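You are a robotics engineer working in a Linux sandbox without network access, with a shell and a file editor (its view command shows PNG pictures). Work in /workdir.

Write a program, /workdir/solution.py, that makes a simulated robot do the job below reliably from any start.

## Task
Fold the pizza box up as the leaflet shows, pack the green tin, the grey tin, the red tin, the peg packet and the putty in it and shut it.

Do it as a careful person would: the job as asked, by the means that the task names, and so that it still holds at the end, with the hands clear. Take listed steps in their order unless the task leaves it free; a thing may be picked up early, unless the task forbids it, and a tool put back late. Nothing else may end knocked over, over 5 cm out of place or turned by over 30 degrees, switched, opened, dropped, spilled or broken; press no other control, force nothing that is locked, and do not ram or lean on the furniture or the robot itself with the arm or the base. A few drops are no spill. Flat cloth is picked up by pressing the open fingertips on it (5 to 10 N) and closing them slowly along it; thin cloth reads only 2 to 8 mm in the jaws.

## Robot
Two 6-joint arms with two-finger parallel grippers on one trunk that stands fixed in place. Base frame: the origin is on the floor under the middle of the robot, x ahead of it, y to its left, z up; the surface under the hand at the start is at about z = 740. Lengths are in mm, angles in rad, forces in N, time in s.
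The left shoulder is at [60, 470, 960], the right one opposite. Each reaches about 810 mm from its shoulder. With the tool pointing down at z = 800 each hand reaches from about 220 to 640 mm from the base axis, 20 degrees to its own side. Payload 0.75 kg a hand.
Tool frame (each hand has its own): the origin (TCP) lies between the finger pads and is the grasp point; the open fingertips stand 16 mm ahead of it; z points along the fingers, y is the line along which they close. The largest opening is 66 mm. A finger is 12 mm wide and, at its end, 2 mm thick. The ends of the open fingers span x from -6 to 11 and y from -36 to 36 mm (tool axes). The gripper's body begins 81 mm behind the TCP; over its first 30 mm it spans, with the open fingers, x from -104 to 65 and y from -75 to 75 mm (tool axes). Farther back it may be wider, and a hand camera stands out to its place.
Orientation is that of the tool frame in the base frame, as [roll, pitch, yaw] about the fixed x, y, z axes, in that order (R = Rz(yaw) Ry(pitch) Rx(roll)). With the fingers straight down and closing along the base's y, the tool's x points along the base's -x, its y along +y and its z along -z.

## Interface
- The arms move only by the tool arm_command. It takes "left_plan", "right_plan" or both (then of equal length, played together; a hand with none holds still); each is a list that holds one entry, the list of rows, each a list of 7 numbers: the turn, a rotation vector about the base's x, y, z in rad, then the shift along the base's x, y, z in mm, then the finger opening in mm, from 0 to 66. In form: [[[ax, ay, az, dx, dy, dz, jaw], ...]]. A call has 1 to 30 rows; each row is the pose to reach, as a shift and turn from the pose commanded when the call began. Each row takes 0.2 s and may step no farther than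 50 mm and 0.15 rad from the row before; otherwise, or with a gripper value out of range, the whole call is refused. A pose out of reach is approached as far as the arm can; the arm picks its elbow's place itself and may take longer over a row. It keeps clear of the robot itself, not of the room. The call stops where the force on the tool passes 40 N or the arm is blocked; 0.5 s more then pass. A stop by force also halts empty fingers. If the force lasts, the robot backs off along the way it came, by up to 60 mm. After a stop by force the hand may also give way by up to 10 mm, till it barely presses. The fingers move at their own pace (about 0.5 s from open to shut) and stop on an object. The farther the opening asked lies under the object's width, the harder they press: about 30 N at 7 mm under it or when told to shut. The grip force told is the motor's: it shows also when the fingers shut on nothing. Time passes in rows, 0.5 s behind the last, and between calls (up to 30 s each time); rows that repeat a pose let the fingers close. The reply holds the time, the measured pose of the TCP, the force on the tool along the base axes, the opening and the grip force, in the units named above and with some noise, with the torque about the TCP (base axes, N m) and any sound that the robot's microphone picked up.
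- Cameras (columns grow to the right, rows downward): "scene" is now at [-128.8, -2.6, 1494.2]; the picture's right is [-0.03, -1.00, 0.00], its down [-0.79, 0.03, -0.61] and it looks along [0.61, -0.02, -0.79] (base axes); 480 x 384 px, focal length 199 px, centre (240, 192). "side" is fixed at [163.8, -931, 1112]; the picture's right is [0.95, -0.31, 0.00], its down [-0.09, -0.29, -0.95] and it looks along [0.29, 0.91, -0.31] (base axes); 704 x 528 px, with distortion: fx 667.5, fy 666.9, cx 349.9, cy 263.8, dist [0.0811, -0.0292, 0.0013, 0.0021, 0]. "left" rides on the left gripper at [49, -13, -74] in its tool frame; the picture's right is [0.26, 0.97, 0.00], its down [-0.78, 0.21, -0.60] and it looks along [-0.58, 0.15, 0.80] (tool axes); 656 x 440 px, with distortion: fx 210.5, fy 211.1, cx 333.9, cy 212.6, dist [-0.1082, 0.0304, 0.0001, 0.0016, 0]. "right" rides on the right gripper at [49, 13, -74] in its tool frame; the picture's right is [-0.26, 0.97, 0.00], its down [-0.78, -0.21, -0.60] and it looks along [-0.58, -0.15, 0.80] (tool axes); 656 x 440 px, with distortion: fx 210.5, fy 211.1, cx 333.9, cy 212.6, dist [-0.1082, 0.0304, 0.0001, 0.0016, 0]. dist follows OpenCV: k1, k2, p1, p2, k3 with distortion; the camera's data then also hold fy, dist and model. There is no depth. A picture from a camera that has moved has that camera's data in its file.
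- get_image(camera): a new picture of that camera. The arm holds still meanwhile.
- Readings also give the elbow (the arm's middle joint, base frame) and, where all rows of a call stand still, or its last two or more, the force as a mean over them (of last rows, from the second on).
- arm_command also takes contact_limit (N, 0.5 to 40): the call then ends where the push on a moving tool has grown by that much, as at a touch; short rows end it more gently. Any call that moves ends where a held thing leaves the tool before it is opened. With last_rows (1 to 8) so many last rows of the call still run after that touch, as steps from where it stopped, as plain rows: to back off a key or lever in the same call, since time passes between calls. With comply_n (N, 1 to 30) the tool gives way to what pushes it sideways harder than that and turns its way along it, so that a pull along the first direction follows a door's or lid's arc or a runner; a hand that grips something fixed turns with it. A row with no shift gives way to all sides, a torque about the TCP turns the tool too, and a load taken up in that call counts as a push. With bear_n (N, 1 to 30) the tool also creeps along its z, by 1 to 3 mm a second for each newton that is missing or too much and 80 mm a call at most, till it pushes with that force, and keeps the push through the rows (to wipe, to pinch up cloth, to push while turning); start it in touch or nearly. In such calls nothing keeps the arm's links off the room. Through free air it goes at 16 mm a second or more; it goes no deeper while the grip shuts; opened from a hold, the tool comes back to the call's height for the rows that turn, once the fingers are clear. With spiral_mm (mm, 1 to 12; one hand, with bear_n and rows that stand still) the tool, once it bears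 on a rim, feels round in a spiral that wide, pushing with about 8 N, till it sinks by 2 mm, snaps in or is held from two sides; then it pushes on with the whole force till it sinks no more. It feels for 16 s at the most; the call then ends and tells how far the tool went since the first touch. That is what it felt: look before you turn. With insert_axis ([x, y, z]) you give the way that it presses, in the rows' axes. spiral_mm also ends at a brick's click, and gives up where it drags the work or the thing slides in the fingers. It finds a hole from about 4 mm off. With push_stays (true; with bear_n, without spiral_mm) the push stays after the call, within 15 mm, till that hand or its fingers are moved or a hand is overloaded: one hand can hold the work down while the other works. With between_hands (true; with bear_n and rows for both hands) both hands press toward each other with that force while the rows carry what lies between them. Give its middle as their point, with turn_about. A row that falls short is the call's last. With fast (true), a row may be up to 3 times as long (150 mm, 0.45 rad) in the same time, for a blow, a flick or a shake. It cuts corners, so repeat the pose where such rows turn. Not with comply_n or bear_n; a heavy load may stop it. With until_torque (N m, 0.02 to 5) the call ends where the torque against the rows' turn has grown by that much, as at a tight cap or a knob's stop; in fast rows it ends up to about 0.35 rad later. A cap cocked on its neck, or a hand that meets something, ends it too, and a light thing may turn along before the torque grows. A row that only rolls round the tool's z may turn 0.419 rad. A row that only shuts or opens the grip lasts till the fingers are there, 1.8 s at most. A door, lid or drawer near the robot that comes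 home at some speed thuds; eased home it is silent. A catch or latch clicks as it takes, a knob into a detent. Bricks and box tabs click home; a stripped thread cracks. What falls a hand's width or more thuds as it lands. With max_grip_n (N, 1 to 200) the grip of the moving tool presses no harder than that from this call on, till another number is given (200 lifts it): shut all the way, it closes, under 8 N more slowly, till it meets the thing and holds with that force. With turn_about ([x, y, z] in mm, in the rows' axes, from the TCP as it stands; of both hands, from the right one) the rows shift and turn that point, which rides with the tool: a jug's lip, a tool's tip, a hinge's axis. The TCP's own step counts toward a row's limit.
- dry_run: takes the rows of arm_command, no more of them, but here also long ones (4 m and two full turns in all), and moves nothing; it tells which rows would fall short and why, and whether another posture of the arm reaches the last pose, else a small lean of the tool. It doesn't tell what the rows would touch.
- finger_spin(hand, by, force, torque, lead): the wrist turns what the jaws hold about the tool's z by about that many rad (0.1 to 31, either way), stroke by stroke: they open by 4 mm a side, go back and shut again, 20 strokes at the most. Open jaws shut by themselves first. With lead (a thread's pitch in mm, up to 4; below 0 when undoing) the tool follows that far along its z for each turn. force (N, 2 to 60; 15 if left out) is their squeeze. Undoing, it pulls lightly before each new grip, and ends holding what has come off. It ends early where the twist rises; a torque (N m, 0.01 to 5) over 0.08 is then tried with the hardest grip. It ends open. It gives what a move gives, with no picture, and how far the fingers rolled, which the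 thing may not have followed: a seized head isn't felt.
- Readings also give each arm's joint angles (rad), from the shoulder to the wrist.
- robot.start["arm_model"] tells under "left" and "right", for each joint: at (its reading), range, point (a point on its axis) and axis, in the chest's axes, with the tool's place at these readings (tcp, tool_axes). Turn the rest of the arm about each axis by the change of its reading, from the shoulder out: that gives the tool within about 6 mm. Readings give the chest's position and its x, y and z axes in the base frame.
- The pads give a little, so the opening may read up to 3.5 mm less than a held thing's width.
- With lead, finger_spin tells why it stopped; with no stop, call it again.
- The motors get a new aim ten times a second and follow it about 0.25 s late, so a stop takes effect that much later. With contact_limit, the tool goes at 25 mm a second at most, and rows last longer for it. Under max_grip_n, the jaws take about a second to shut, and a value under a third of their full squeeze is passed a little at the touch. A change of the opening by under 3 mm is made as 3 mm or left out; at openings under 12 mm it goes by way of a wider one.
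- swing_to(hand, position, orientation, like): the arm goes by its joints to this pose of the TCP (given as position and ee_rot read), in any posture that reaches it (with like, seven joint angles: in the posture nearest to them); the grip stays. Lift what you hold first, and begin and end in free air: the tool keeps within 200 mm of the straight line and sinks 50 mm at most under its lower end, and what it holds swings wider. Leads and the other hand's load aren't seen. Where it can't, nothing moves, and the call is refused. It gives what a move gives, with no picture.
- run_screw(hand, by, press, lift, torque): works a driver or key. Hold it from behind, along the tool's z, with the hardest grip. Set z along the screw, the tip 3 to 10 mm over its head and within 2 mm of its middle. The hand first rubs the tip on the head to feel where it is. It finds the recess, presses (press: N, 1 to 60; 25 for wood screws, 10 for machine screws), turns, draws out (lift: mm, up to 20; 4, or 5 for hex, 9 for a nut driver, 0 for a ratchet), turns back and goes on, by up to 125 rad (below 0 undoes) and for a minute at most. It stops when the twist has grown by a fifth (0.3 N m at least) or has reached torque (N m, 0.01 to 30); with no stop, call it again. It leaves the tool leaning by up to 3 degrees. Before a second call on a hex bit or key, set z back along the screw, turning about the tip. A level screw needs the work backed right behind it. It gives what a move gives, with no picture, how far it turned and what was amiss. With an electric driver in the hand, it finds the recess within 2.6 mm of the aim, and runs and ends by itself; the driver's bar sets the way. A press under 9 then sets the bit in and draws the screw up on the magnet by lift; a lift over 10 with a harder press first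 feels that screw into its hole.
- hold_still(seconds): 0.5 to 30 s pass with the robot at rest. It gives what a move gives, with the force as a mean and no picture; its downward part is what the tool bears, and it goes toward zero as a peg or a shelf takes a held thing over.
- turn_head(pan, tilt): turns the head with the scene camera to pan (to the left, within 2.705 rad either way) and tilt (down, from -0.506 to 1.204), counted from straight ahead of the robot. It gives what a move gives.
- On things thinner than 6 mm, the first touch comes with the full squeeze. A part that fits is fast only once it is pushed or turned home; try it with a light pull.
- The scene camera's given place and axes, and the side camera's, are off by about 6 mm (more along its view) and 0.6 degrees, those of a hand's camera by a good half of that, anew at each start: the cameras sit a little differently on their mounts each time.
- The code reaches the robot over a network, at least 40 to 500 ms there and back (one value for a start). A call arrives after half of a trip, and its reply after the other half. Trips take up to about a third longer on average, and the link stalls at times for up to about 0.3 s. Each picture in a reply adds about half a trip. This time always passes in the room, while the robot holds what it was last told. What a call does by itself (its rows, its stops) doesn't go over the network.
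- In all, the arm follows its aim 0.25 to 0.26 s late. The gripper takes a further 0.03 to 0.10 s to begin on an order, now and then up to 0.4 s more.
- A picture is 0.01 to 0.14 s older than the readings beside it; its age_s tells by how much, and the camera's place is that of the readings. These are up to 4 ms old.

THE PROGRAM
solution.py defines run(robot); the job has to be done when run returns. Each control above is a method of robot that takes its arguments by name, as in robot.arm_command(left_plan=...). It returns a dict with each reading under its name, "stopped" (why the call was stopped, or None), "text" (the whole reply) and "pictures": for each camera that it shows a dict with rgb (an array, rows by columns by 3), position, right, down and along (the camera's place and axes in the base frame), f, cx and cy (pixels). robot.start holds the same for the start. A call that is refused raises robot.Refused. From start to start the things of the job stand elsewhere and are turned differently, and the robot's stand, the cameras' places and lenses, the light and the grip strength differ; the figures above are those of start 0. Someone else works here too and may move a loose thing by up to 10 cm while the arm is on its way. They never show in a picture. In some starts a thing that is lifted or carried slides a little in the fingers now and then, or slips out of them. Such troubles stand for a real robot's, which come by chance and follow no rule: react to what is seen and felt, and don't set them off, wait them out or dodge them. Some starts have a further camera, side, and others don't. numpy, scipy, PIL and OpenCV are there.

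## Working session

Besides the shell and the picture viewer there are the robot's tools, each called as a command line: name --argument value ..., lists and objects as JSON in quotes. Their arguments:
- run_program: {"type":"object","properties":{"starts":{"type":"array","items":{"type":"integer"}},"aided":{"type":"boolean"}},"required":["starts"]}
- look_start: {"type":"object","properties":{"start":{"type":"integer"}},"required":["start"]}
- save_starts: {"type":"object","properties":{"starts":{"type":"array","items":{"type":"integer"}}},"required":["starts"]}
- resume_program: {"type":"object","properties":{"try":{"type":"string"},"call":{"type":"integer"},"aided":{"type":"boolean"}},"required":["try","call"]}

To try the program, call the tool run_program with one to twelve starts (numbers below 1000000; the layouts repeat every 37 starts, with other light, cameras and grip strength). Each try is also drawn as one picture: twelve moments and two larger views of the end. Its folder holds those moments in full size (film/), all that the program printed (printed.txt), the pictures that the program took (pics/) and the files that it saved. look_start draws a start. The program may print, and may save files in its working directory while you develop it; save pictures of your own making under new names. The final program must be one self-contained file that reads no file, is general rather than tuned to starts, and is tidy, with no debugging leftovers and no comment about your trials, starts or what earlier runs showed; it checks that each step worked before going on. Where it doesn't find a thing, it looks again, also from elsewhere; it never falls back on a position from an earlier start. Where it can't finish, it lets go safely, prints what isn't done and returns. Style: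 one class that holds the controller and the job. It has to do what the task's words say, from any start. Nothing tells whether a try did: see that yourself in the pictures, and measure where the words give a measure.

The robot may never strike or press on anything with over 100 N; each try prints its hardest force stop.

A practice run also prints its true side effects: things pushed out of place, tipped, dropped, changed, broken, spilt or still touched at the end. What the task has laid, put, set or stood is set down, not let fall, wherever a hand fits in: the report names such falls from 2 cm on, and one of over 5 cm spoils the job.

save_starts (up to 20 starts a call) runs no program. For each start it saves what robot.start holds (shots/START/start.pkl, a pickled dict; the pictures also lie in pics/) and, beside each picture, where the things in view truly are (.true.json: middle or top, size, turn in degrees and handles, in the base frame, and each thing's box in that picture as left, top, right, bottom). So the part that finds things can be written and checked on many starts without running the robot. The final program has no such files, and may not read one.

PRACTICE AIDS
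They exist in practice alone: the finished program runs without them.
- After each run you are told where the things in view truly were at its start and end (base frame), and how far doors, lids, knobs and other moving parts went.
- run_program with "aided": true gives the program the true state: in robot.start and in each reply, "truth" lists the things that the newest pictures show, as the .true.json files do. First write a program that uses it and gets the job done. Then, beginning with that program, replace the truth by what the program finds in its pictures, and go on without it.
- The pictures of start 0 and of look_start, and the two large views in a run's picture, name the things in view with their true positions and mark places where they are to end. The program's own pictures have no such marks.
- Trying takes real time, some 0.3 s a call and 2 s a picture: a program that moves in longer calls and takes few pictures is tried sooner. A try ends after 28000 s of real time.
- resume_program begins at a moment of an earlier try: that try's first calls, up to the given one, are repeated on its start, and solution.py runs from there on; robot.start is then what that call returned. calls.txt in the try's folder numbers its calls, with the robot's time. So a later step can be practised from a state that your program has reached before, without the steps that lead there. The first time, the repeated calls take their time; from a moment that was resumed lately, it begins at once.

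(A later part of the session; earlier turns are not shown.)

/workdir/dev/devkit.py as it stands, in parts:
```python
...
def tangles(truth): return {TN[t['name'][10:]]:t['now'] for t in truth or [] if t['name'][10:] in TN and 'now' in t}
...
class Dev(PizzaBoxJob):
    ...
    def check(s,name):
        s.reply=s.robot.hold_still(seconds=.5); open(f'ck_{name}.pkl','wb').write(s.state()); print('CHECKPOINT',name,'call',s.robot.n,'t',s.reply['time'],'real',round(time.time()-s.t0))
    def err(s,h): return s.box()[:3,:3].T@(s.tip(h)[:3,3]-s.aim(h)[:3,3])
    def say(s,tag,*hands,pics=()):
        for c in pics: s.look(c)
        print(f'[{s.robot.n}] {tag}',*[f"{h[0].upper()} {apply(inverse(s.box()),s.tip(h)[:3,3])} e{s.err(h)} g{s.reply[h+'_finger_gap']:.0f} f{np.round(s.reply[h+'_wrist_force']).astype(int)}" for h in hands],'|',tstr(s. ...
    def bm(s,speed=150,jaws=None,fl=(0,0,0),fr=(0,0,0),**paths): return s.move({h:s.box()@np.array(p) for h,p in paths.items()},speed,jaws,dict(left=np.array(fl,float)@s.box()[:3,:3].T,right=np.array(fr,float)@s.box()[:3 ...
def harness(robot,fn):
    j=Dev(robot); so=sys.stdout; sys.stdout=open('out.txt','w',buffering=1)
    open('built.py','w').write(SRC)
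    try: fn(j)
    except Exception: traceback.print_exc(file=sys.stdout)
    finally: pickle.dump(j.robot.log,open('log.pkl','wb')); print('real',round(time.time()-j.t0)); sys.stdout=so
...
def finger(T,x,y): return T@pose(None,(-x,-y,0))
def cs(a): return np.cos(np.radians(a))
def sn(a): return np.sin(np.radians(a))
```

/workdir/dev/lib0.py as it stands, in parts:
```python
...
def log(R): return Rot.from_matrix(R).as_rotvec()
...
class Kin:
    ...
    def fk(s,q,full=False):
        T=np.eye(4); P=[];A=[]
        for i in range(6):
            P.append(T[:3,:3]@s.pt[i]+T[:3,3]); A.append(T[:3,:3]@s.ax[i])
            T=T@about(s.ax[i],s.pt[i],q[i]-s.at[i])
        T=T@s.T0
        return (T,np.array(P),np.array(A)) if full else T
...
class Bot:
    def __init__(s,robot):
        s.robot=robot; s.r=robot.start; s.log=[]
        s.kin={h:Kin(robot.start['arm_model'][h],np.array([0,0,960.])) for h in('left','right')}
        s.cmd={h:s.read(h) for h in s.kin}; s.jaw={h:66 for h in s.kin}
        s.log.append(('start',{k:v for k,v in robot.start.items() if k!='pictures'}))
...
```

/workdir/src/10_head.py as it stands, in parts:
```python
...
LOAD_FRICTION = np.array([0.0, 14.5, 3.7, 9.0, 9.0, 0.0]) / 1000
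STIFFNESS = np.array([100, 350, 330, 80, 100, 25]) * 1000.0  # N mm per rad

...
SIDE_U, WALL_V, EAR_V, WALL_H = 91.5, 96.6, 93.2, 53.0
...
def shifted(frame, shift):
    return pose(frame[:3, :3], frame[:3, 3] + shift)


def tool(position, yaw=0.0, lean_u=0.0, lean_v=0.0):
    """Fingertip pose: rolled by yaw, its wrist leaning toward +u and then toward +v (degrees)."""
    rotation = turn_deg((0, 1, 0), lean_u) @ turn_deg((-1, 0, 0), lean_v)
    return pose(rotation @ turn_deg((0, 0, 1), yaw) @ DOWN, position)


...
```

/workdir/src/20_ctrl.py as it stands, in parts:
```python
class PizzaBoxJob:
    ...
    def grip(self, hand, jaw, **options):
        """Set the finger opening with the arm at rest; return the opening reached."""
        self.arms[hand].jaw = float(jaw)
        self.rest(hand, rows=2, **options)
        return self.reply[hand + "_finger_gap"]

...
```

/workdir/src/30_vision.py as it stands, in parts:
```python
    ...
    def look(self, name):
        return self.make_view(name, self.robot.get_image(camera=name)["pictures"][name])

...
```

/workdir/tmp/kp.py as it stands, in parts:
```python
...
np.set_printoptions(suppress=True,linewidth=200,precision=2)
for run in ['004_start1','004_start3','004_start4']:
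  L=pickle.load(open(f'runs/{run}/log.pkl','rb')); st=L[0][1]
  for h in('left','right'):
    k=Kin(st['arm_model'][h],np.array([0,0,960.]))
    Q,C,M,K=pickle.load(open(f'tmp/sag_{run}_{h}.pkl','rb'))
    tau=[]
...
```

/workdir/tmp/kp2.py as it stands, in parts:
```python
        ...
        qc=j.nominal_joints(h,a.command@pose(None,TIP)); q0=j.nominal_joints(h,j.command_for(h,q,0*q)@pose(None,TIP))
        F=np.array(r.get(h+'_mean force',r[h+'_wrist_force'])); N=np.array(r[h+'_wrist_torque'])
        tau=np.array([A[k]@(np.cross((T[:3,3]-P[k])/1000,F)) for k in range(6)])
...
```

```bash
cd /workdir && cat > solution.py <<'EOF'
import sys; sys.path.insert(0,'/workdir/dev')
from devkit import *
def exp(j):
    H=lambda w:finger(tool((0,-10,w),90,-10,-20),5.3,0)
    j.bm(jaws=dict(right=0),right=H(60)); j.bm(60,right=H(9)); j.bm(30,right=H(2)); j.bm(30,right=H(2),fr=(0,0,-18)); j.look('side'); j.say('hold','right')
    j.check('hold')
    E=INNER_END_V+1
    def F(dv,w,lam=6,g=66): return finger(tool((0,E+dv,w),0,0,lam),0,g/2+.3)
    j.bm(left=F(5,60)); j.bm(60,left=F(5,6)); j.bm(20,left=F(5,-1),fl=(0,0,-4)); j.say('down','left',pics=['left'])
    j.grip('left',50); j.say('in','left','right')
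    j.bm(left=F(-3,-1,6,50),fl=(0,-4,-4)); j.say('press','left','right')
    for w in(4,8,12):
        j.bm(12,left=F(-3,w,6,50),fl=(0,-4,0)); j.say('up%d'%w,'left')
    for lam in(20,30,40,50,58):
        j.bm(30,left=F(-3,12,lam,50),fl=(0,-5,0)); j.say('lean%d'%lam,'left')
    j.say('pic',pics=['left','side'])
    j.bm(30,left=F(-12,12,58,50)); j.say('in','left',pics=['left','side'])
    j.bm(20,left=[F(-12,3,58,50),F(10,3,58,50)]); j.say('out','left',pics=['left','side'])
def run(robot): harness(robot,exp)
EOF
```

```text
(no output)
```

resume_program --try "005_start2" --call 21 --aided true

```text
start 2: the program ran to its end; ended at 66 s after 28 calls; force stops 0; side effects: pz box is still touched; picture: runs/013_start2/film.png
truly, at the start (base frame, mm): pizza box middle [361.0, -26.0, 741.0], turned -178.0 degrees; green tin middle [562.0, 15.0, 752.0], turned 104.0 degrees; pizza box inside top [361.0, -28.0, 743.0], turned -178.0 degrees; grey tin middle [579.0, 99.0, 752.0], turned 154.0 degrees; red tin middle [635.0, 72.0, 752.0], turned 96.0 degrees; peg packet middle [601.0, -87.0, 749.0], turned 168.0 degrees; putty middle [592.0, -183.0, 750.0], turned 64.0 degrees; pizza box inner wall middle [354.0, 156.0, 741.0], turned to -0.0 degrees (shut 90.0, open 0.0); pizza box wall top middle [355.0, 127.0, 741.0], turned to -0.0 degrees (shut 90.0, open 0.0); pizza box front wall middle [356.0, 97.0, 741.0], turned to -0.0 degrees (shut 90.0, open 0.0); pizza box right front ear middle [238.0, 92.0, 741.0], turned to -0.0 degrees (shut 90.0, open 0.0); pizza box back wall middle [366.0, -149.0, 741.0], turned to -0.0 degrees (shut 90.0, open 0.0); pizza box right back ear middle [248.0, -153.0, 741.0], turned to 0.0 degrees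 (shut 90.0, open 0.0); pizza box left front ear middle [474.0, 101.0, 741.0], turned to -0.0 degrees (shut 90.0, open 0.0); pizza box right side middle [243.0, -31.0, 741.0], turned to 0.0 degrees (shut 90.0, open 0.0); pizza box lid middle [371.0, -267.0, 741.0], turned to 0.0 degrees (shut 90.0, open 0.0)
truly, at the end (base frame, mm): pizza box middle [362.0, -26.0, 741.0], turned -178.0 degrees; green tin middle [562.0, 15.0, 752.0], turned 104.0 degrees; pizza box inside top [362.0, -28.0, 743.0], turned -178.0 degrees; grey tin middle [579.0, 99.0, 752.0], turned 154.0 degrees; red tin middle [635.0, 72.0, 752.0], turned 96.0 degrees; peg packet middle [601.0, -87.0, 749.0], turned 168.0 degrees; putty middle [592.0, -183.0, 750.0], turned 64.0 degrees; pizza box inner wall middle [355.0, 156.0, 742.0], turned to 0.0 degrees (shut 90.0, open 0.0); pizza box wall top middle [356.0, 127.0, 742.0], turned to -0.1 degrees (shut 90.0, open 0.0); pizza box front wall middle [357.0, 97.0, 742.0], turned to 0.0 degrees (shut 90.0, open 0.0); pizza box right side middle [244.0, -31.0, 741.0], turned to 0.0 degrees (shut 90.0, open 0.0); pizza box back wall middle [367.0, -149.0, 741.0], turned to 0.0 degrees (shut 90.0, open 0.0); pizza box left side middle [480.0, -21.0, 742.0], turned to 0.0 degrees (shut 90.0, open 0.0); pizza box left front ear middle [475.0, 101.0, 742.0], turned to 0.0 degrees (shut 90.0, open 0.0); pizza box right front ear middle [239.0, 92.0, 742.0], turned to 0.0 degrees (shut 90.0, open 0.0); pizza box right back ear middle [249.0, -153.0, 742.0], turned to 0.0 degrees (shut 90.0, open 0.0)
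truly, parts that move: pizza box inner wall turns from 90 (shut) to 0 (open) degrees: -0 at the start, -0 to 1.1 on the way, 0 at the end; pizza box wall top turns from 90 (shut) to 0 (open) degrees: -0 at the start, -0.1 to 1.3 on the way, -0.1 at the end; pizza box front wall turns from 90 (shut) to 0 (open) degrees: -0 at the start, -0 to 2.1 on the way, 0 at the end; pizza box right front ear turns from 90 (shut) to 0 (open) degrees: -0 at the start, -0 to -0 on the way, 0 at the end; pizza box back wall turns from 90 (shut) to 0 (open) degrees: -0 at the start, -0 to -0 on the way, 0 at the end; pizza box right back ear turns from 90 (shut) to 0 (open) degrees: 0 at the start, 0 to 0 on the way, 0 at the end; pizza box left front ear turns from 90 (shut) to 0 (open) degrees: -0 at the start, -0 to -0 on the way, 0 at the end; pizza box right side turns from 90 (shut) to 0 (open) degrees: 0 at the start, 0 to 0 on the way, 0 at the end
```

```bash
cd /workdir && ./o && python3 dev/sheet.py - side,left 1-999 4 0,300,100
```

```text
== /workdir/runs/013_start2
[26] hold R [-1.1 -2.1  4.5] e[-0.8  2.9  0.7] g0 f[ 4  6 13] | box 362 -25 741 y2 t0 
CHECKPOINT hold call 27 t 40.1 real 12
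[31] down L [ -2.8 180.1   3.5] e[-2.8  0.9  1. ] g66 f[-4  2 10] | box 362 -25 741 y2 t0 
[32] in L [ -2.5 186.6   2.2] e[-2.5  7.4 -0.3] g51 f[-4  6 17] R [-1.1 -2.4  4.4] e[-0.8  2.6  0.6] g0 f[ 3  4 14] | box 362 -26 741 y2 t0 
[33] press L [ -2.6 186.4   2.2] e[-2.6  7.2  0.6] g51 f[-9 14 13] R [-1.1 -2.5  4.3] e[-0.8  2.5  0.5] g0 f[ 3  3 15] | box 362 -26 741 y2 t0 
[34] up4 L [ -0.4 182.    4.5] e[-0.4  2.9 -2.2] g50 f[-1  4 -5] | box 362 -26 741 y2 t0 front=0.5
[35] up8 L [ -0.2 181.6   8.8] e[-0.2  2.5 -1.9] g50 f[ 0  5 -4] | box 362 -26 741 y2 t0 front=2.1 inner=0.6 top=0.8
[36] up12 L [ -3.2 174.6  16.4] e[-3.2 -4.5  1.8] g50 f[ 0  0 -4] | box 362 -26 741 y2 t0 front=0.7 inner=1.1 top=1.3
[37] lean20 L [ -3.4 174.9  23.1] e[-3.4 -5.6  2.4] g50 f[ 4 -4 -4] | box 362 -26 741 y2 t0 front=0.7 inner=1.1 top=1.3
[38] lean30 L [ -3.7 176.4  26.9] e[-3.7 -6.   2.2] g50 f[ 5 -3 -4] | box 362 -26 741 y2 t0 front=0.7 inner=1.1 top=1.3
[39] lean40 L [ -3.1 179.1  31.2] e[-3.1 -5.8  2.9] g50 f[1 0 3] | box 362 -26 741 y2 t0 front=0.7 inner=1.1 top=1.3
[40] lean50 L [ -5.1 182.4  34. ] e[-5.1 -5.6  2.7] g50 f[ 1 -2  3] | box 362 -26 741 y2 t0 front=0.7 inner=1.1 top=1.3
[41] lean58 L [ -4.1 185.9  35. ] e[-4.1 -5.   1.6] g50 f[ 1 -1  3] | box 362 -26 741 y2 t0 front=0.7 inner=1.1 top=1.3
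[43] pic | box 362 -26 741 y2 t0 front=0.7 inner=1.1 top=1.3
[46] in L [  0.2 182.4  34.3] e[0.2 0.5 0.9] g50 f[-3  2  3] | box 362 -26 741 y2 t0 front=0.7 inner=1.1 top=1.3
[49] out L [  0.1 203.1  25. ] e[ 0.1 -0.8  0.5] g50 f[ 3 -3 -5] | box 362 -26 741 y2 t0 
real 50
```

View /workdir/tmp/a.png

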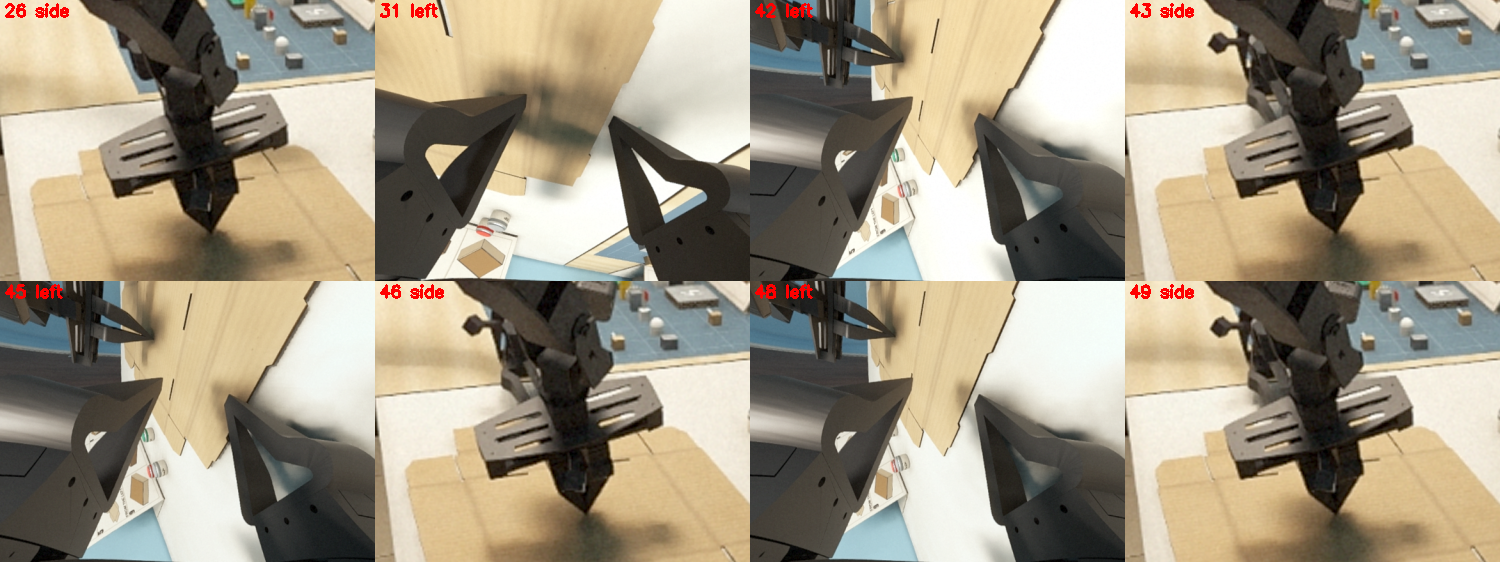

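```bash
cd /workdir && cat > tmp/kp3.py <<'EOF'
import sys; sys.path.insert(0,'/workdir/dev')
from lib0 import *
np.set_printoptions(suppress=True,linewidth=200,precision=2)
for run in ['004_start1','004_start3','004_start4']:
  L=pickle.load(open(f'runs/{run}/log.pkl','rb')); st=L[0][1]
  for h in('left','right'):
    k=Kin(st['arm_model'][h],np.array([0,0,960.]))
    Q,C,M,K=pickle.load(open(f'tmp/sag_{run}_{h}.pkl','rb'))
    S=np.zeros(6); A1=[];A2=[];Y=[];tau=[];SS=[];GG=[]
    for i,(e,q) in enumerate(zip(L[2:],Q/1000)):
        if i==0: continue
        d=Q[i]-Q[i-1]; S=np.clip(S+d/0.5,-1,1)
        r=e[2]; T,P,A=k.fk(q,True); F=np.array(r[h+'_wrist_force']); N=np.array(r[h+'_wrist_torque'])
        Jv=np.cross(A,(T[:3,3]-P)/1000); G=np.abs(M[i]@np.array([0.8,0.35,1.0]))
        B=np.linalg.pinv(Jv)*S; A1.append(np.c_[B,(B*G)[:,1:3]]); B=np.linalg.inv(np.c_[Jv,A])[:3]*S; A2.append(np.c_[B,(B*G)[:,1:3]]); Y.append(F)
        tau.append(Jv@F); SS.append(S); GG.append(G)
    y=np.concatenate(Y)
    for nm,A in(('pinv',A1),('full',A2)):
        X=np.vstack(A); s=np.linalg.lstsq(X,y,rcond=None)[0]; print(run,h,nm,s,'rms %.2f med %.2f of %.2f'%(np.std(X@s-y),np.median(abs(X@s-y)),np.std(y)))
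tau=np.array(tau)
import matplotlib; matplotlib.use('Agg'); import matplotlib.pyplot as plt
f,ax=plt.subplots(3,1,figsize=(14,8))
for j in range(3):
    G=M[:,j]@np.array([0.8,0.35,1.0])
    ax[j].plot(tau[:,j],'.-'); ax[j].plot(-np.array(SS)[:,j]*.5,'.'); ax[j].plot(((Q-C)[:,j]-[0,24.8,26.3][j]*G)[1:]/10,'+-')
plt.tight_layout(); plt.savefig('tmp/a.png')
EOF
python3 tmp/kp3.py
```

```text
004_start1 left pinv [ -0.12  -0.87  -0.7   -0.19   0.07 465.47   0.01  -2.29] rms 2.21 med 1.34 of 3.37
004_start1 left full [-0.12 -2.05 -1.16 -0.15 -0.02 -0.03  1.47  1.67] rms 1.80 med 0.87 of 3.37
004_start1 right pinv [  -0.13    1.15   -1.51   -0.12    0.07 -238.14   -2.88   -0.04] rms 2.09 med 1.53 of 3.24
004_start1 right full [-0.13  0.21 -1.17 -0.07 -0.05 -0.09 -1.65  1.69] rms 1.64 med 0.83 of 3.24
004_start3 left pinv [ -0.14  -0.46  -1.22   0.05   0.22 276.23  -0.41  -0.69] rms 1.77 med 1.31 of 2.87
004_start3 left full [-0.16 -1.59 -1.05  0.01 -0.09 -0.06  1.05  1.51] rms 1.32 med 0.71 of 2.87
004_start3 right pinv [-0.17 -0.48 -1.73 -0.01 -0.08 86.42 -0.2  -0.65] rms 2.02 med 1.27 of 3.44
004_start3 right full [-0.14 -0.73 -0.73 -0.01 -0.08 -0.06 -0.03  0.02] rms 1.51 med 0.75 of 3.44
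004_start4 left pinv [ -0.16  -0.49  -3.57   0.03  -0.13 654.69  -0.47   5.17] rms 1.66 med 1.23 of 3.04
004_start4 left full [-0.13 -0.76 -0.82 -0.04 -0.01 -0.08 -0.13  0.52] rms 1.34 med 0.71 of 3.04
004_start4 right pinv [ -0.15   0.02  -1.6   -0.03   0.01 277.06  -1.16   0.09] rms 1.86 med 1.10 of 2.98
004_start4 right full [-0.14 -0.6  -0.42 -0.07 -0.05 -0.03 -0.35 -0.54] rms 1.50 med 0.70 of 2.98Traceback (most recent call last):
  File "/workdir/tmp/kp3.py", line 21, in <module>
    import matplotlib; matplotlib.use('Agg'); import matplotlib.pyplot as plt
    ^^^^^^^^^^^^^^^^^
ModuleNotFoundError: No module named 'matplotlib'
```

```bash
cd /workdir && cat > tmp/kp3.py <<'EOF'
import sys; sys.path.insert(0,'/workdir/dev')
from lib0 import *
np.set_printoptions(suppress=True,linewidth=200,precision=2)
for run in ['004_start1','004_start3','004_start4']:
  L=pickle.load(open(f'runs/{run}/log.pkl','rb')); st=L[0][1]
  for h in('left','right'):
    k=Kin(st['arm_model'][h],np.array([0,0,960.]))
    Q,C,M,K=pickle.load(open(f'tmp/sag_{run}_{h}.pkl','rb'))
    A2=[];Y=[];rows=[]
    for i,(e,q) in enumerate(zip(L[2:],Q/1000)):
        r=e[2]; T,P,A=k.fk(q,True); F=np.array(r[h+'_wrist_force'])
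        Jv=np.cross(A,(T[:3,3]-P)/1000); G=M[i]@np.array([0.8,0.35,1.0])
        B=np.linalg.inv(np.c_[Jv,A])[:3]; A2.append(np.c_[B*(Q-C)[i]/1000,(B*G)[:,1:5],B[:,1:3]]); Y.append(F)
        tw=np.cross(A,(P[4]-P)/1000)@F
        rows.append(np.r_[tw[:3],(Q-C)[i,:3],G[1:3],(Q[i]-Q[i-1])[:3]])
    y=np.concatenate(Y); X=np.vstack(A2); s=np.linalg.lstsq(X,y,rcond=None)[0]; print(run,h,s,'rms %.2f of %.2f'%(np.std(X@s-y),np.std(y)))
print(np.array(rows)[8:34])
EOF
python3 tmp/kp3.py
```

```text
004_start1 left [  27.26   88.96   72.67  -21.95 -115.29   13.87    0.45   -2.82    3.68    5.55   -1.47    0.53] rms 1.64 of 3.36
004_start1 right [ 23.46  95.11  78.8   17.35 -64.67   2.19  -2.93  -0.85   0.25   5.55   0.75  -0.45] rms 1.27 of 3.25
004_start3 left [ 38.09  87.76  76.19  13.8  -29.05  14.42  -1.84   0.01  -1.77   1.45  -0.06  -0.5 ] rms 1.00 of 2.86
004_start3 right [ 24.35  82.91  88.48 -17.44 -62.35   4.18  -0.24  -2.33   0.     2.92  -0.93   0.02] rms 1.27 of 3.44
004_start4 left [ 24.41  87.15  60.09  43.8  -61.     2.35  -1.01   0.63  -5.63   4.78  -0.45  -0.67] rms 1.49 of 3.03
004_start4 right [ 29.71  98.71  72.63  14.67 -41.72  -9.57  -4.58  -0.23   2.64   5.81   1.6   -0.52] rms 1.41 of 2.99
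[[  -0.19    0.92    0.8     5.3    19.52   16.77    0.54    0.38 -120.6   -64.82 -126.7 ]
 [  -0.22   -0.09   -0.7     7.13   13.45   -0.96    0.54    0.38  -18.49    0.31   -5.04]
 [  -0.38   -0.78   -0.62    0.79    4.83    3.58    0.56    0.32 -178.59  137.08   93.2 ]
 [   0.17   -0.88    0.68    2.83    5.51   13.98    0.58    0.32  -10.22   30.36  -17.98]
 [   0.04   -0.71    0.48    2.75    5.62   13.09    0.58    0.32   -0.08    0.1    -0.89]
 [  -0.09    0.99    0.84   -4.65   24.69   10.96    0.59    0.33    5.37    3.18  -39.06]
 [   0.29   -0.16   -0.37    5.71    4.12    5.3     0.59    0.33  -11.1    -0.12    1.78]
 [   0.18   -0.46    0.81   -6.3     4.71   13.95    0.63    0.32   47.25   71.75  -41.13]
 [  -0.11    1.39   -0.53   -3.42   27.76    0.6     0.62    0.31   23.64    1.23   -0.46]
 [  -0.13    1.41   -0.41   -2.87   26.61    1.99    0.62    0.31    0.55   -1.15    1.4 ]
 [  -0.16    0.15    0.27    6.04   20.55    7.81    0.62    0.31   -5.97   -0.74    0.39]
 [  -0.38   -0.57   -0.35   -7.41    4.02    2.26    0.62    0.31   39.99   10.96    8.17]
 [   0.15    1.37   -0.42    2.95   25.81   -0.84    0.58    0.28  -30.79  -19.01   74.43]
 [   0.1     1.     -0.77    0.38   23.02    1.12    0.56    0.27   -0.7   -22.25   46.69]
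 [   0.1     1.     -0.69    0.1    22.63    2.51    0.56    0.27   -0.29   -0.39    1.39]
 [  -0.38   -0.66    0.63   -3.16    6.24    9.01    0.59    0.28   16.05   45.86  -58.36]
 [  -0.12   -0.61    0.76   -7.42    8.72    8.63    0.61    0.28   21.03   23.87  -20.08]
 [   0.39   -0.6     0.69   10.08    1.49   17.22    0.68    0.26  -52.11  151.78 -138.51]
 [  -0.3     1.43   -0.64   -6.85   29.     -4.8     0.68    0.3    64.88  -74.63   32.74]
 [  -0.15    1.22   -0.79   -6.52   28.06   -2.34    0.67    0.3     0.33   -0.93    2.46]
 [  -0.28   -0.1    -0.69    6.65   10.48    2.9     0.67    0.3    -5.35   -0.32   17.79]
 [  -0.29   -0.12    0.86    3.19   11.49   15.82    0.69    0.31   -4.04    1.35  -96.52]
 [  -0.     -0.88   -0.39    2.56   -0.93    8.49    0.66    0.28    0.58   18.63   99.34]
 [  -0.33   -1.4    -0.75   -3.41    7.94   -0.06    0.66    0.27   12.68   18.31    9.89]
 [   0.05   -0.58   -0.2    -2.85    8.77    0.16    0.66    0.27    0.56    0.82    0.23]
 [  -0.19    1.15    0.83   -9.14   24.57   17.19    0.7     0.33  103.65  -34.56 -123.71]]
```

```bash
cd /workdir && sed -i 's/np.array(\[100, 350, 330, 80, 100, 25\])/np.array([90, 265, 227, 78, 80, 20])/' src/10_head.py && cat > solution.py <<'EOF'
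import sys; sys.path.insert(0,'/workdir/dev')
from devkit import *
def exp(j):
    H=lambda w:finger(tool((-40,0,w),90,-15,-20),5.3,0)
    j.bm(jaws=dict(right=0),right=H(60)); j.bm(60,right=H(9)); j.bm(30,right=H(2)); j.bm(30,right=H(2),fr=(2,0,-23)); j.look('side'); j.say('hold','right')
    R=53; g=50
    def F(r,a,dw=0): return finger(tool((SIDE_U+r*cs(a),20,r*sn(a)+dw),-90,8,38),5.3,g/2+.3)
    j.bm(left=F(R+5,0,60),jaws=dict(left=g)); j.bm(60,left=F(R+5,0,6)); j.bm(20,left=F(R+5,0,-1.5)); j.say('down','left')
    j.bm(10,left=F(R-1,0,-1),fl=(-4,0,0)); j.say('press','left','right')
    j.bm(8,left=F(R-1,4),fl=(-4,0,0)); j.say('flick','left')
    j.bm(20,left=F(R+5,3)); j.say('back','left')
    j.bm(20,left=F(R+5,0,-1.5)); j.say('down','left')
    j.bm(10,left=F(R-1,0,-1),fl=(-7,0,0)); j.say('press','left','right')
    j.bm(8,left=F(R-1,4),fl=(-7,0,1)); j.say('up','left')
    for a in (12,20,30):
        j.bm(20,left=F(R-1,a),fl=(-7,0,4)); j.say('up%d'%a,'left','right')
    j.bm(30,left=F(R+8,20)); j.say('rel'); j.check('up')
    if tangles(j.robot.truth)['far side']<4: return
    j.bm(30,left=[F(R+8,0,2),F(R,0,2)]); j.say('under','left')
    def G(a,d): return shifted(F(R,a),(0,0,-d))
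    j.bm(30,left=[G(a,6) for a in(10,20,30,40,50,60)],fl=[(-5,0,0),(-7,0,3),(-7,0,3),(-7,0,3),(-6,0,2),(-5,0,2)]); j.say('60','left','right')
    j.bm(30,left=[G(a,8) for a in(45,30,20)]); j.say('rel','left')
    for top in(90,110,125):
        j.bm(40,left=[G(a,15) for a in range(50,top+1,5)],fl=(-5,0,0)); j.say(str(top),'left','right')
        j.bm(40,left=[G(a,15) for a in range(top,40,-10)]); j.say('rel','left')
    j.robot.hold_still(seconds=10); j.say('later',pics=['side'])
def run(robot): harness(robot,exp)
EOF
```

```text
(no output)
```

resume_program --try "005_start2" --call 21 --aided true

```text
start 2: the program ran to its end; ended at 60 s after 19 calls; force stops 0; side effects: pz box is still touched; picture: runs/014_start2/film.png
truly, at the start (base frame, mm): pizza box middle [361.0, -26.0, 741.0], turned -178.0 degrees; green tin middle [562.0, 15.0, 752.0], turned 104.0 degrees; pizza box inside top [361.0, -28.0, 743.0], turned -178.0 degrees; grey tin middle [579.0, 99.0, 752.0], turned 154.0 degrees; red tin middle [635.0, 72.0, 752.0], turned 96.0 degrees; peg packet middle [601.0, -87.0, 749.0], turned 168.0 degrees; putty middle [592.0, -183.0, 750.0], turned 64.0 degrees; pizza box inner wall middle [354.0, 156.0, 741.0], turned to -0.0 degrees (shut 90.0, open 0.0); pizza box wall top middle [355.0, 127.0, 741.0], turned to -0.0 degrees (shut 90.0, open 0.0); pizza box front wall middle [356.0, 97.0, 741.0], turned to -0.0 degrees (shut 90.0, open 0.0); pizza box right front ear middle [238.0, 92.0, 741.0], turned to -0.0 degrees (shut 90.0, open 0.0); pizza box back wall middle [366.0, -149.0, 741.0], turned to -0.0 degrees (shut 90.0, open 0.0); pizza box right back ear middle [248.0, -153.0, 741.0], turned to 0.0 degrees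 (shut 90.0, open 0.0); pizza box left front ear middle [474.0, 101.0, 741.0], turned to -0.0 degrees (shut 90.0, open 0.0); pizza box right side middle [243.0, -31.0, 741.0], turned to 0.0 degrees (shut 90.0, open 0.0); pizza box lid middle [371.0, -267.0, 741.0], turned to 0.0 degrees (shut 90.0, open 0.0)
truly, at the end (base frame, mm): pizza box middle [362.0, -26.0, 741.0], turned -178.0 degrees; green tin middle [562.0, 15.0, 752.0], turned 104.0 degrees; pizza box inside top [362.0, -28.0, 743.0], turned -178.0 degrees; grey tin middle [579.0, 99.0, 752.0], turned 154.0 degrees; red tin middle [635.0, 72.0, 752.0], turned 96.0 degrees; peg packet middle [601.0, -87.0, 749.0], turned 168.0 degrees; putty middle [592.0, -183.0, 750.0], turned 64.0 degrees; pizza box left side middle [480.0, -21.0, 741.0], turned to 0.0 degrees (shut 90.0, open 0.0); pizza box right side middle [244.0, -31.0, 741.0], turned to 0.1 degrees (shut 90.0, open 0.0); pizza box left front ear middle [474.0, 101.0, 742.0], turned to -0.0 degrees (shut 90.0, open 0.0); pizza box front wall middle [356.0, 97.0, 741.0], turned to 0.0 degrees (shut 90.0, open 0.0); pizza box back wall middle [367.0, -149.0, 741.0], turned to 0.0 degrees (shut 90.0, open 0.0); pizza box right front ear middle [239.0, 91.0, 742.0], turned to 0.0 degrees (shut 90.0, open 0.0); pizza box right back ear middle [249.0, -154.0, 742.0], turned to 0.0 degrees (shut 90.0, open 0.0); pizza box left back ear middle [485.0, -143.0, 742.0], turned to 0.0 degrees (shut 90.0, open 0.0); pizza box wall top middle [355.0, 127.0, 742.0], turned to -0.0 degrees (shut 90.0, open 0.0)
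truly, parts that move: pizza box inner wall turns from 90 (shut) to 0 (open) degrees: -0 at the start, -0 to -0 on the way, -0 at the end; pizza box wall top turns from 90 (shut) to 0 (open) degrees: -0 at the start, -0 to -0 on the way, -0 at the end; pizza box front wall turns from 90 (shut) to 0 (open) degrees: -0 at the start, -0 to -0 on the way, 0 at the end; pizza box right front ear turns from 90 (shut) to 0 (open) degrees: -0 at the start, -0 to -0 on the way, 0 at the end; pizza box back wall turns from 90 (shut) to 0 (open) degrees: -0 at the start, -0 to 0.1 on the way, 0 at the end; pizza box right back ear turns from 90 (shut) to 0 (open) degrees: 0 at the start, 0 to 0 on the way, 0 at the end; pizza box left front ear turns from 90 (shut) to 0 (open) degrees: -0 at the start, -0 to -0 on the way, -0 at the end; pizza box right side turns from 90 (shut) to 0 (open) degrees: 0 at the start, 0 to 0.1 on the way, 0.1 at the end
```

```bash
cd /workdir && ./o
```

```text
== /workdir/runs/014_start2
[26] hold R [-42.    7.1   4.5] e[-1.5  2.2  0.7] g0 f[ 0  7 21] | box 362 -26 741 y2 t0 
[29] down L [126.5  16.5   7.3] e[1.6 0.7 2. ] g50 f[-8  5  5] | box 362 -26 741 y2 t0 
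[30] press L [119.4  15.9   7.2] e[0.5 0.  1.5] g51 f[15 -8 -4] R [-41.9   7.    4.5] e[-1.4  2.   0.7] g0 f[ 0  6 23] | box 362 -26 741 y2 t0 
[31] flick L [118.9  15.9  11.9] e[0.1 0.1 1.6] g51 f[15 -9 -6] | box 362 -26 741 y2 t0 FS=5.2
[32] back L [125.   15.7   9.7] e[ 0.2 -0.1 -0.1] g50 f[-10   6   3] | box 362 -26 741 y2 t0 
[33] down L [125.8  16.4   7.3] e[0.9 0.6 2. ] g50 f[-10   6   4] | box 362 -26 741 y2 t0 
[34] press L [119.3  16.9   7.4] e[0.4 1.1 1.7] g51 f[17 -8 -5] R [-42.    7.    4.5] e[-1.5  2.   0.7] g0 f[-1  4 24] | box 362 -26 741 y2 t0 FS=0.6
[35] up L [118.7  17.   10.4] e[-0.1  1.2  0. ] g51 f[10 -2 -5] | box 362 -26 741 y2 t0 FS=3.6
[36] up12 L [118.1  16.9  17.9] e[0.4 1.1 0.3] g51 f[10 -3 -7] R [-42.2   7.    4.5] e[-1.7  2.   0.7] g0 f[-2  5 24] | box 362 -26 741 y2 t0 FS=12
[37] up20 L [90.4 -3.2 28.2] e[-25.4 -19.1   3.7] g50 f[10 -7 -4] R [-42.2   6.9   4.5] e[-1.7  1.9  0.7] g0 f[-1  6 20] | box 362 -26 741 y2 t0 
[38] up30 L [87.7 -0.4 37. ] e[-24.3 -16.2   4.3] g50 f[ 9 -7 -4] R [-42.2   6.9   4.5] e[-1.7  1.9  0.7] g0 f[ 0  6 22] | box 362 -26 741 y2 t0 
[39] rel | box 362 -26 741 y2 t0 
CHECKPOINT up call 40 t 59.9 real 41
real 41
```

```bash
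cd /workdir && cat > solution.py <<'EOF'
import sys; sys.path.insert(0,'/workdir/dev')
from devkit import *
def exp(j):
    H=lambda w:finger(tool((-40,-40,w),-90,-15,25),5.3,0)
    j.bm(jaws=dict(left=0),left=H(60)); j.bm(60,left=H(9)); j.bm(30,left=H(2)); j.bm(30,left=H(2),fl=(2,0,-23)); j.look('side'); j.say('hold','left')
    R=53; g=50
    def F(r,a,dw=0,k=0): return finger(tool((SIDE_U+r*cs(a),-75,r*sn(a)+dw),102-14*k,8,3-33*k),-5.3,-g/2-.3)
    j.bm(right=F(R+5,0,60),jaws=dict(right=g)); j.bm(60,right=F(R+5,0,6)); j.bm(20,right=F(R+5,0,-1.5)); j.say('down','right')
    j.bm(10,right=F(R-1,0,-1),fr=(-5,0,0)); j.say('press','left','right')
    j.bm(8,right=F(R-1,4),fr=(-6,0,0)); j.say('flick','right')
    j.bm(30,right=F(R-1,6,0,.6),fr=(-6,0,0)); j.say('roll','right')
    j.bm(30,right=F(R-1,8,0,1),fr=(-6,0,0)); j.say('roll','right')
    for a in (14,22,32):
        j.bm(20,right=F(R-1,a,0,1),fr=(-7,0,3)); j.say('up%d'%a,'left','right')
    j.bm(30,right=[F(R,20,0,1),F(R,8,0,1),F(R+6,8,0,1)]); j.say('rel'); j.check('up')
    if tangles(j.robot.truth)['far side']<1: return
    def G(a,d): return shifted(F(R,a,0,1),(0,0,-d))
    j.bm(30,right=[G(a,2) for a in(10,20,30,40,50,60)],fr=[(-5,0,0),(-7,0,3),(-7,0,3),(-7,0,3),(-6,0,2),(-5,0,2)]); j.say('60','left','right')
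    j.bm(30,right=[G(a,6) for a in(45,30,20)]); j.say('rel','right')
    for top in(90,110,125):
        j.bm(40,right=[G(a,10) for a in range(40,top+1,5)],fr=(-5,0,0)); j.say(str(top),'left','right')
        j.bm(40,right=[G(a,10) for a in range(top,35,-10)]); j.say('rel','right')
    j.robot.hold_still(seconds=10); j.say('later',pics=['side'])
def run(robot): harness(robot,exp)
EOF
```

```text
(no output)
```

resume_program --try "005_start2" --call 21 --aided true

```text
start 2: the program ran to its end; ended at 60 s after 17 calls; force stops 0; side effects: pz box is still touched; picture: runs/015_start2/film.png
truly, at the start (base frame, mm): pizza box middle [361.0, -26.0, 741.0], turned -178.0 degrees; green tin middle [562.0, 15.0, 752.0], turned 104.0 degrees; pizza box inside top [361.0, -28.0, 743.0], turned -178.0 degrees; grey tin middle [579.0, 99.0, 752.0], turned 154.0 degrees; red tin middle [635.0, 72.0, 752.0], turned 96.0 degrees; peg packet middle [601.0, -87.0, 749.0], turned 168.0 degrees; putty middle [592.0, -183.0, 750.0], turned 64.0 degrees; pizza box inner wall middle [354.0, 156.0, 741.0], turned to -0.0 degrees (shut 90.0, open 0.0); pizza box wall top middle [355.0, 127.0, 741.0], turned to -0.0 degrees (shut 90.0, open 0.0); pizza box front wall middle [356.0, 97.0, 741.0], turned to -0.0 degrees (shut 90.0, open 0.0); pizza box right front ear middle [238.0, 92.0, 741.0], turned to -0.0 degrees (shut 90.0, open 0.0); pizza box back wall middle [366.0, -149.0, 741.0], turned to -0.0 degrees (shut 90.0, open 0.0); pizza box right back ear middle [248.0, -153.0, 741.0], turned to 0.0 degrees (shut 90.0, open 0.0); pizza box left front ear middle [474.0, 101.0, 741.0], turned to -0.0 degrees (shut 90.0, open 0.0); pizza box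 right side middle [243.0, -31.0, 741.0], turned to 0.0 degrees (shut 90.0, open 0.0); pizza box lid middle [371.0, -267.0, 741.0], turned to 0.0 degrees (shut 90.0, open 0.0)
truly, at the end (base frame, mm): pizza box middle [361.0, -26.0, 741.0], turned -178.0 degrees; green tin middle [562.0, 15.0, 752.0], turned 104.0 degrees; pizza box inside top [361.0, -28.0, 743.0], turned -178.0 degrees; grey tin middle [579.0, 99.0, 752.0], turned 154.0 degrees; red tin middle [635.0, 72.0, 752.0], turned 96.0 degrees; peg packet middle [601.0, -87.0, 749.0], turned 168.0 degrees; putty middle [592.0, -183.0, 750.0], turned 64.0 degrees; pizza box left back ear middle [484.0, -144.0, 742.0], turned to 0.1 degrees (shut 90.0, open 0.0); pizza box right side middle [243.0, -30.0, 741.0], turned to 0.1 degrees (shut 90.0, open 0.0); pizza box left side middle [479.0, -21.0, 742.0], turned to 0.0 degrees (shut 90.0, open 0.0); pizza box back wall middle [366.0, -149.0, 741.0], turned to 0.1 degrees (shut 90.0, open 0.0); pizza box right back ear middle [248.0, -153.0, 742.0], turned to 0.1 degrees (shut 90.0, open 0.0); pizza box left lid wing middle [478.0, -266.0, 742.0], turned to -0.0 degrees (shut 90.0, open 0.0); pizza box front wall middle [356.0, 97.0, 742.0], turned to -0.0 degrees (shut 90.0, open 0.0); pizza box right front ear middle [239.0, 92.0, 742.0], turned to -0.0 degrees (shut 90.0, open 0.0); pizza box wall top middle [355.0, 127.0, 742.0], turned to -0.0 degrees (shut 90.0, open 0.0)
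truly, parts that move: pizza box inner wall turns from 90 (shut) to 0 (open) degrees: -0 at the start, -0 to -0 on the way, -0 at the end; pizza box wall top turns from 90 (shut) to 0 (open) degrees: -0 at the start, -0 to -0 on the way, -0 at the end; pizza box front wall turns from 90 (shut) to 0 (open) degrees: -0 at the start, -0 to -0 on the way, -0 at the end; pizza box right front ear turns from 90 (shut) to 0 (open) degrees: -0 at the start, -0 to -0 on the way, -0 at the end; pizza box back wall turns from 90 (shut) to 0 (open) degrees: -0 at the start, -0 to 0.1 on the way, 0.1 at the end; pizza box right back ear turns from 90 (shut) to 0 (open) degrees: 0 at the start, 0 to 0.1 on the way, 0.1 at the end; pizza box left front ear turns from 90 (shut) to 0 (open) degrees: -0 at the start, -0 to -0 on the way, -0 at the end; pizza box right side turns from 90 (shut) to 0 (open) degrees: 0 at the start, 0 to 0.1 on the way, 0.1 at the end
```

```bash
cd /workdir && ./o
```

```text
== /workdir/runs/015_start2
[26] hold L [-40.9 -46.5   5.1] e[-0.3 -1.6  0.9] g0 f[  2 -10  22] | box 361 -26 741 y2 t0 
[29] down R [125.7 -85.6   3.3] e[-0.4 -0.1  0.9] g50 f[-12 -10   6] | box 361 -26 741 y2 t0 
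[30] press L [-41.1 -46.3   5.1] e[-0.5 -1.5  1. ] g0 f[-2 -3 22] R [119.3 -83.2   3.9] e[-0.8  2.2  1. ] g51 f[11  5 -3] | box 361 -26 741 y2 t0 FS=1.1
[31] flick R [118.4 -83.5  10.3] e[-1.6  1.9  2.8] g51 f[ 4  0 -4] | box 361 -26 741 y2 t0 FS=7.7
[32] roll R [117.2 -81.6   7.8] e[-1.  -0.   0.9] g51 f[14  6 -3] | box 361 -26 741 y2 t0 FS=1.7
[33] roll R [109.1 -74.1   9.5] e[-8.4  4.7  0.9] g50 f[ 9  5 -1] | box 361 -26 741 y2 t0 
[34] up14 L [-41.3 -46.2   5. ] e[-0.7 -1.4  0.8] g0 f[-1 -4 23] R [100.1 -66.2  13.8] e[-16.3  12.6  -0.1] g50 f[ 6  4 -4] | box 361 -26 741 y2 t0 
[35] up22 L [-41.3 -46.2   5. ] e[-0.7 -1.4  0.8] g0 f[-1 -4 22] R [ 98.7 -66.5  20.6] e[-15.5  12.3  -0.2] g50 f[ 8  5 -4] | box 361 -26 741 y2 t0 
[36] up32 L [-41.3 -46.1   5. ] e[-0.7 -1.3  0.8] g0 f[-1 -3 23] R [ 94.8 -68.7  29.1] e[-15.2  10.1   0.2] g50 f[ 7  4 -4] | box 361 -26 741 y2 t0 
[37] rel | box 361 -26 741 y2 t0 
CHECKPOINT up call 38 t 59.4 real 37
real 37
```

```bash
cd /workdir && cat > solution.py <<'EOF'
import sys; sys.path.insert(0,'/workdir/dev')
from devkit import *
def exp(j):
    H=lambda w:finger(tool((-40,10,w),90,-15,-20),5.3,0)
    j.bm(jaws=dict(right=0),right=H(60)); j.bm(60,right=H(9)); j.bm(30,right=H(2)); j.bm(30,right=H(2),fr=(4,0,-27)); j.look('side'); j.say('hold','right')
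    R=53; g=50
    def F(r,a,dw=0): return finger(tool((SIDE_U+r*cs(a),20,r*sn(a)+dw),-90,8,38),5.3,g/2+.3)
    def P(a,N,T): return (-N*cs(a)-T*sn(a),0,-N*sn(a)+T*cs(a))
    j.bm(left=F(R+5,0,60),jaws=dict(left=g)); j.bm(60,left=F(R+5,0,6)); j.bm(20,left=F(R+5,0,-1.5)); j.say('down','left')
    j.bm(10,left=[F(R-1,0,-1)]*2,fl=[(-4,0,0),(-15,0,0)]); j.say('press','left','right')
    for a in (5,12,18,23,28,34,40):
        j.bm(20,left=F(R-1,a),fl=P(a,15,min(8,a*.42))); j.say('up%d'%a,'left','right')
        if j.err('left')[0]<-20: break
    j.bm(30,left=[F(R,25),F(R+8,20)],fl=[P(25,3,0),(0,0,0)]); j.say('rel'); j.check('up')
    if tangles(j.robot.truth)['far side']<4: return
    j.bm(30,left=[F(R+8,0,2),F(R,0,2)]); j.say('under','left')
    def G(a,d): return shifted(F(R,a),(0,0,-d))
    j.bm(30,left=[G(a,8) for a in(20,30,40,50,60)],fl=[(-4,0,0),(-7,0,3),(-7,0,3),(-6,0,2),(-5,0,2)]); j.say('60','left','right')
    j.bm(30,left=[G(a,8) for a in(45,30,20)]); j.say('rel','left')
    for top in(90,110,125):
        j.bm(40,left=[G(a,15) for a in range(50,top+1,5)],fl=(-5,0,0)); j.say(str(top),'left','right')
        j.bm(40,left=[G(a,15) for a in range(top,40,-10)]); j.say('rel','left')
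    j.robot.hold_still(seconds=10); j.say('later',pics=['side'])
def run(robot): harness(robot,exp)
EOF
```

```text
(no output)
```

resume_program --try "005_start2" --call 21 --aided true

```text
start 2: the program ran to its end; ended at 100 s after 29 calls; force stops 0; side effects: pz box is still touched; picture: runs/016_start2/film.png
truly, at the start (base frame, mm): pizza box middle [361.0, -26.0, 741.0], turned -178.0 degrees; green tin middle [562.0, 15.0, 752.0], turned 104.0 degrees; pizza box inside top [361.0, -28.0, 743.0], turned -178.0 degrees; grey tin middle [579.0, 99.0, 752.0], turned 154.0 degrees; red tin middle [635.0, 72.0, 752.0], turned 96.0 degrees; peg packet middle [601.0, -87.0, 749.0], turned 168.0 degrees; putty middle [592.0, -183.0, 750.0], turned 64.0 degrees; pizza box inner wall middle [354.0, 156.0, 741.0], turned to -0.0 degrees (shut 90.0, open 0.0); pizza box wall top middle [355.0, 127.0, 741.0], turned to -0.0 degrees (shut 90.0, open 0.0); pizza box front wall middle [356.0, 97.0, 741.0], turned to -0.0 degrees (shut 90.0, open 0.0); pizza box right front ear middle [238.0, 92.0, 741.0], turned to -0.0 degrees (shut 90.0, open 0.0); pizza box back wall middle [366.0, -149.0, 741.0], turned to -0.0 degrees (shut 90.0, open 0.0); pizza box right back ear middle [248.0, -153.0, 741.0], turned to 0.0 degrees (shut 90.0, open 0.0); pizza box left front ear middle [474.0, 101.0, 741.0], turned to -0.0 degrees (shut 90.0, open 0.0); pizza box right side middle [243.0, -31.0, 741.0], turned to 0.0 degrees (shut 90.0, open 0.0); pizza box lid middle [371.0, -267.0, 741.0], turned to 0.0 degrees (shut 90.0, open 0.0)
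truly, at the end (base frame, mm): pizza box middle [361.0, -27.0, 741.0], turned -178.0 degrees; green tin middle [562.0, 15.0, 752.0], turned 104.0 degrees; pizza box inside top [361.0, -29.0, 743.0], turned -178.0 degrees; grey tin middle [579.0, 99.0, 752.0], turned 154.0 degrees; red tin middle [635.0, 72.0, 752.0], turned 96.0 degrees; peg packet middle [601.0, -87.0, 749.0], turned 168.0 degrees; putty middle [592.0, -183.0, 750.0], turned 64.0 degrees; pizza box left side middle [462.0, -23.0, 766.0], turned to 67.7 degrees (shut 90.0, open 0.0); pizza box right side middle [243.0, -32.0, 742.0], turned to 0.1 degrees (shut 90.0, open 0.0); pizza box left front ear middle [457.0, 100.0, 766.0], turned to -0.0 degrees (shut 90.0, open 0.0); pizza box front wall middle [356.0, 96.0, 742.0], turned to 0.0 degrees (shut 90.0, open 0.0); pizza box right front ear middle [238.0, 90.0, 742.0], turned to 0.0 degrees (shut 90.0, open 0.0); pizza box wall top middle [354.0, 126.0, 742.0], turned to -0.0 degrees (shut 90.0, open 0.0); pizza box back wall middle [366.0, -150.0, 741.0], turned to 0.1 degrees (shut 90.0, open 0.0); pizza box left back ear middle [468.0, -145.0, 766.0], turned to 0.0 degrees (shut 90.0, open 0.0); pizza box right back ear middle [248.0, -155.0, 742.0], turned to 0.1 degrees (shut 90.0, open 0.0)
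truly, parts that move: pizza box inner wall turns from 90 (shut) to 0 (open) degrees: -0 at the start, -0 to -0 on the way, -0 at the end; pizza box wall top turns from 90 (shut) to 0 (open) degrees: -0 at the start, -0 to -0 on the way, -0 at the end; pizza box front wall turns from 90 (shut) to 0 (open) degrees: -0 at the start, -0 to -0 on the way, 0 at the end; pizza box right front ear turns from 90 (shut) to 0 (open) degrees: -0 at the start, -0 to -0 on the way, 0 at the end; pizza box back wall turns from 90 (shut) to 0 (open) degrees: -0 at the start, -0 to 0.1 on the way, 0.1 at the end; pizza box right back ear turns from 90 (shut) to 0 (open) degrees: 0 at the start, 0 to 0.1 on the way, 0.1 at the end; pizza box left front ear turns from 90 (shut) to 0 (open) degrees: -0 at the start, -0 to -0 on the way, -0 at the end; pizza box right side turns from 90 (shut) to 0 (open) degrees: 0 at the start, 0 to 0.1 on the way, 0.1 at the end
```

```bash
cd /workdir && ./o
```

```text
== /workdir/runs/016_start2
[26] hold R [-42.4  17.7   4.3] e[-1.9  2.7  0.6] g0 f[ 0 11 23] | box 362 -26 741 y2 t0 
[29] down L [126.2  16.3   7.3] e[1.3 0.5 2. ] g50 f[-10   6   6] | box 362 -26 741 y2 t0 
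[30] press L [118.4  17.    7.5] e[-0.5  1.2  1.7] g52 f[9 5 7] R [-42.4  17.4   4.4] e[-1.9  2.4  0.6] g0 f[-2  6 27] | box 362 -26 741 y2 t0 
[31] up5 L [117.7  17.1  12.1] e[-1.   1.3  0.9] g52 f[19 -4 -6] R [-42.8  17.4   4.4] e[-2.3  2.4  0.6] g0 f[-4  5 27] | box 361 -26 741 y2 t0 FS=5.3
[32] up12 L [116.4  17.2  19.7] e[-1.4  1.4  2.1] g52 f[22 -5 -6] R [-42.9  17.4   4.4] e[-2.4  2.4  0.6] g0 f[-4  6 26] | box 361 -26 741 y2 t0 FS=14
[33] up18 L [114.2  17.2  26.3] e[-2.2  1.3  3.5] g52 f[20 -4 -5] R [-42.9  17.5   4.3] e[-2.5  2.6  0.5] g0 f[-4  5 26] | box 361 -26 741 y2 t0 FS=21
[34] up23 L [111.2  17.6  33. ] e[-3.5  1.8  6. ] g52 f[22 -4 -1] R [-43.   17.4   4.3] e[-2.6  2.5  0.5] g0 f[-2  6 27] | box 361 -26 741 y2 t0 FS=29
[35] up28 L [110.5  17.5  34.2] e[-2.3  1.6  3. ] g52 f[21 -3 -2] R [-43.   17.4   4.3] e[-2.6  2.5  0.5] g0 f[-3  6 26] | box 361 -26 741 y2 t0 FS=31
[36] up34 L [108.2  17.6  38.1] e[-1.8  1.8  2.3] g52 f[18 -2  0] R [-43.1  17.3   4.3] e[-2.7  2.4  0.5] g0 f[-4  6 26] | box 361 -26 741 y2 t0 FS=36
[37] up40 L [ 41.4 -16.9  36.2] e[-65.3 -32.8  -4. ] g50 f[ 4 -2  0] R [-43.1  17.2   4.3] e[-2.6  2.3  0.5] g0 f[-4  3 24] | box 361 -27 741 y2 t0 FS=14
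[38] rel | box 361 -27 741 y2 t0 FS=14
CHECKPOINT up call 39 t 59.6 real 41
[40] under L [119.2  14.3   9.1] e[-0.7 -1.5  0.4] g50 f[10 -7 -3] | box 361 -27 741 y2 t0 FS=14
[41] 60 L [90.  14.9 44.8] e[-3.4 -1.   0.2] g50 f[13 -8 -5] R [-43.1  17.    4.3] e[-2.7  2.1  0.5] g0 f[-2  7 26] | box 361 -27 741 y2 t0 FS=62
[42] rel L [115.9  15.2  16.8] e[-0.8 -0.6 -0.1] g50 f[-9  6  2] | box 361 -27 741 y2 t0 FS=29
[43] 90 L [69.5 18.4 42.3] e[ 2.6  2.5 -2.4] g51 f[13 -6 -5] R [-43.1  16.8   4.4] e[-2.6  1.8  0.6] g0 f[-3  6 27] | box 361 -27 741 y2 t0 FS=85
[44] rel L [101.7  17.   31.8] e[ 0.7  1.2 -0.6] g50 f[-8  7  2] | box 361 -27 741 y2 t0 FS=47
[45] 110 L [51.7 18.9 41.8] e[3.  3.1 0.3] g51 f[12 -6 -4] R [-43.1  16.7   4.4] e[-2.7  1.7  0.6] g0 f[-3  5 26] | box 361 -27 741 y2 t0 FS=114
[46] rel L [100.5  15.5  32.1] e[-0.5 -0.3 -0.3] g50 f[-8  5  2] | box 361 -27 741 y2 t0 FS=58
[47] 125 L [40.  17.2 38.2] e[3.5 1.4 3.1] g50 f[11 -4 -1] R [-43.1  16.6   4.3] e[-2.7  1.6  0.5] g0 f[-3  6 26] | box 361 -27 741 y2 t0 FS=132
[48] rel L [103.7  15.7  28.3] e[-0.7 -0.2 -0.9] g50 f[-8  6  3] | box 361 -27 741 y2 t0 FS=68
[50] later | box 361 -27 741 y2 t0 FS=68
real 94
```

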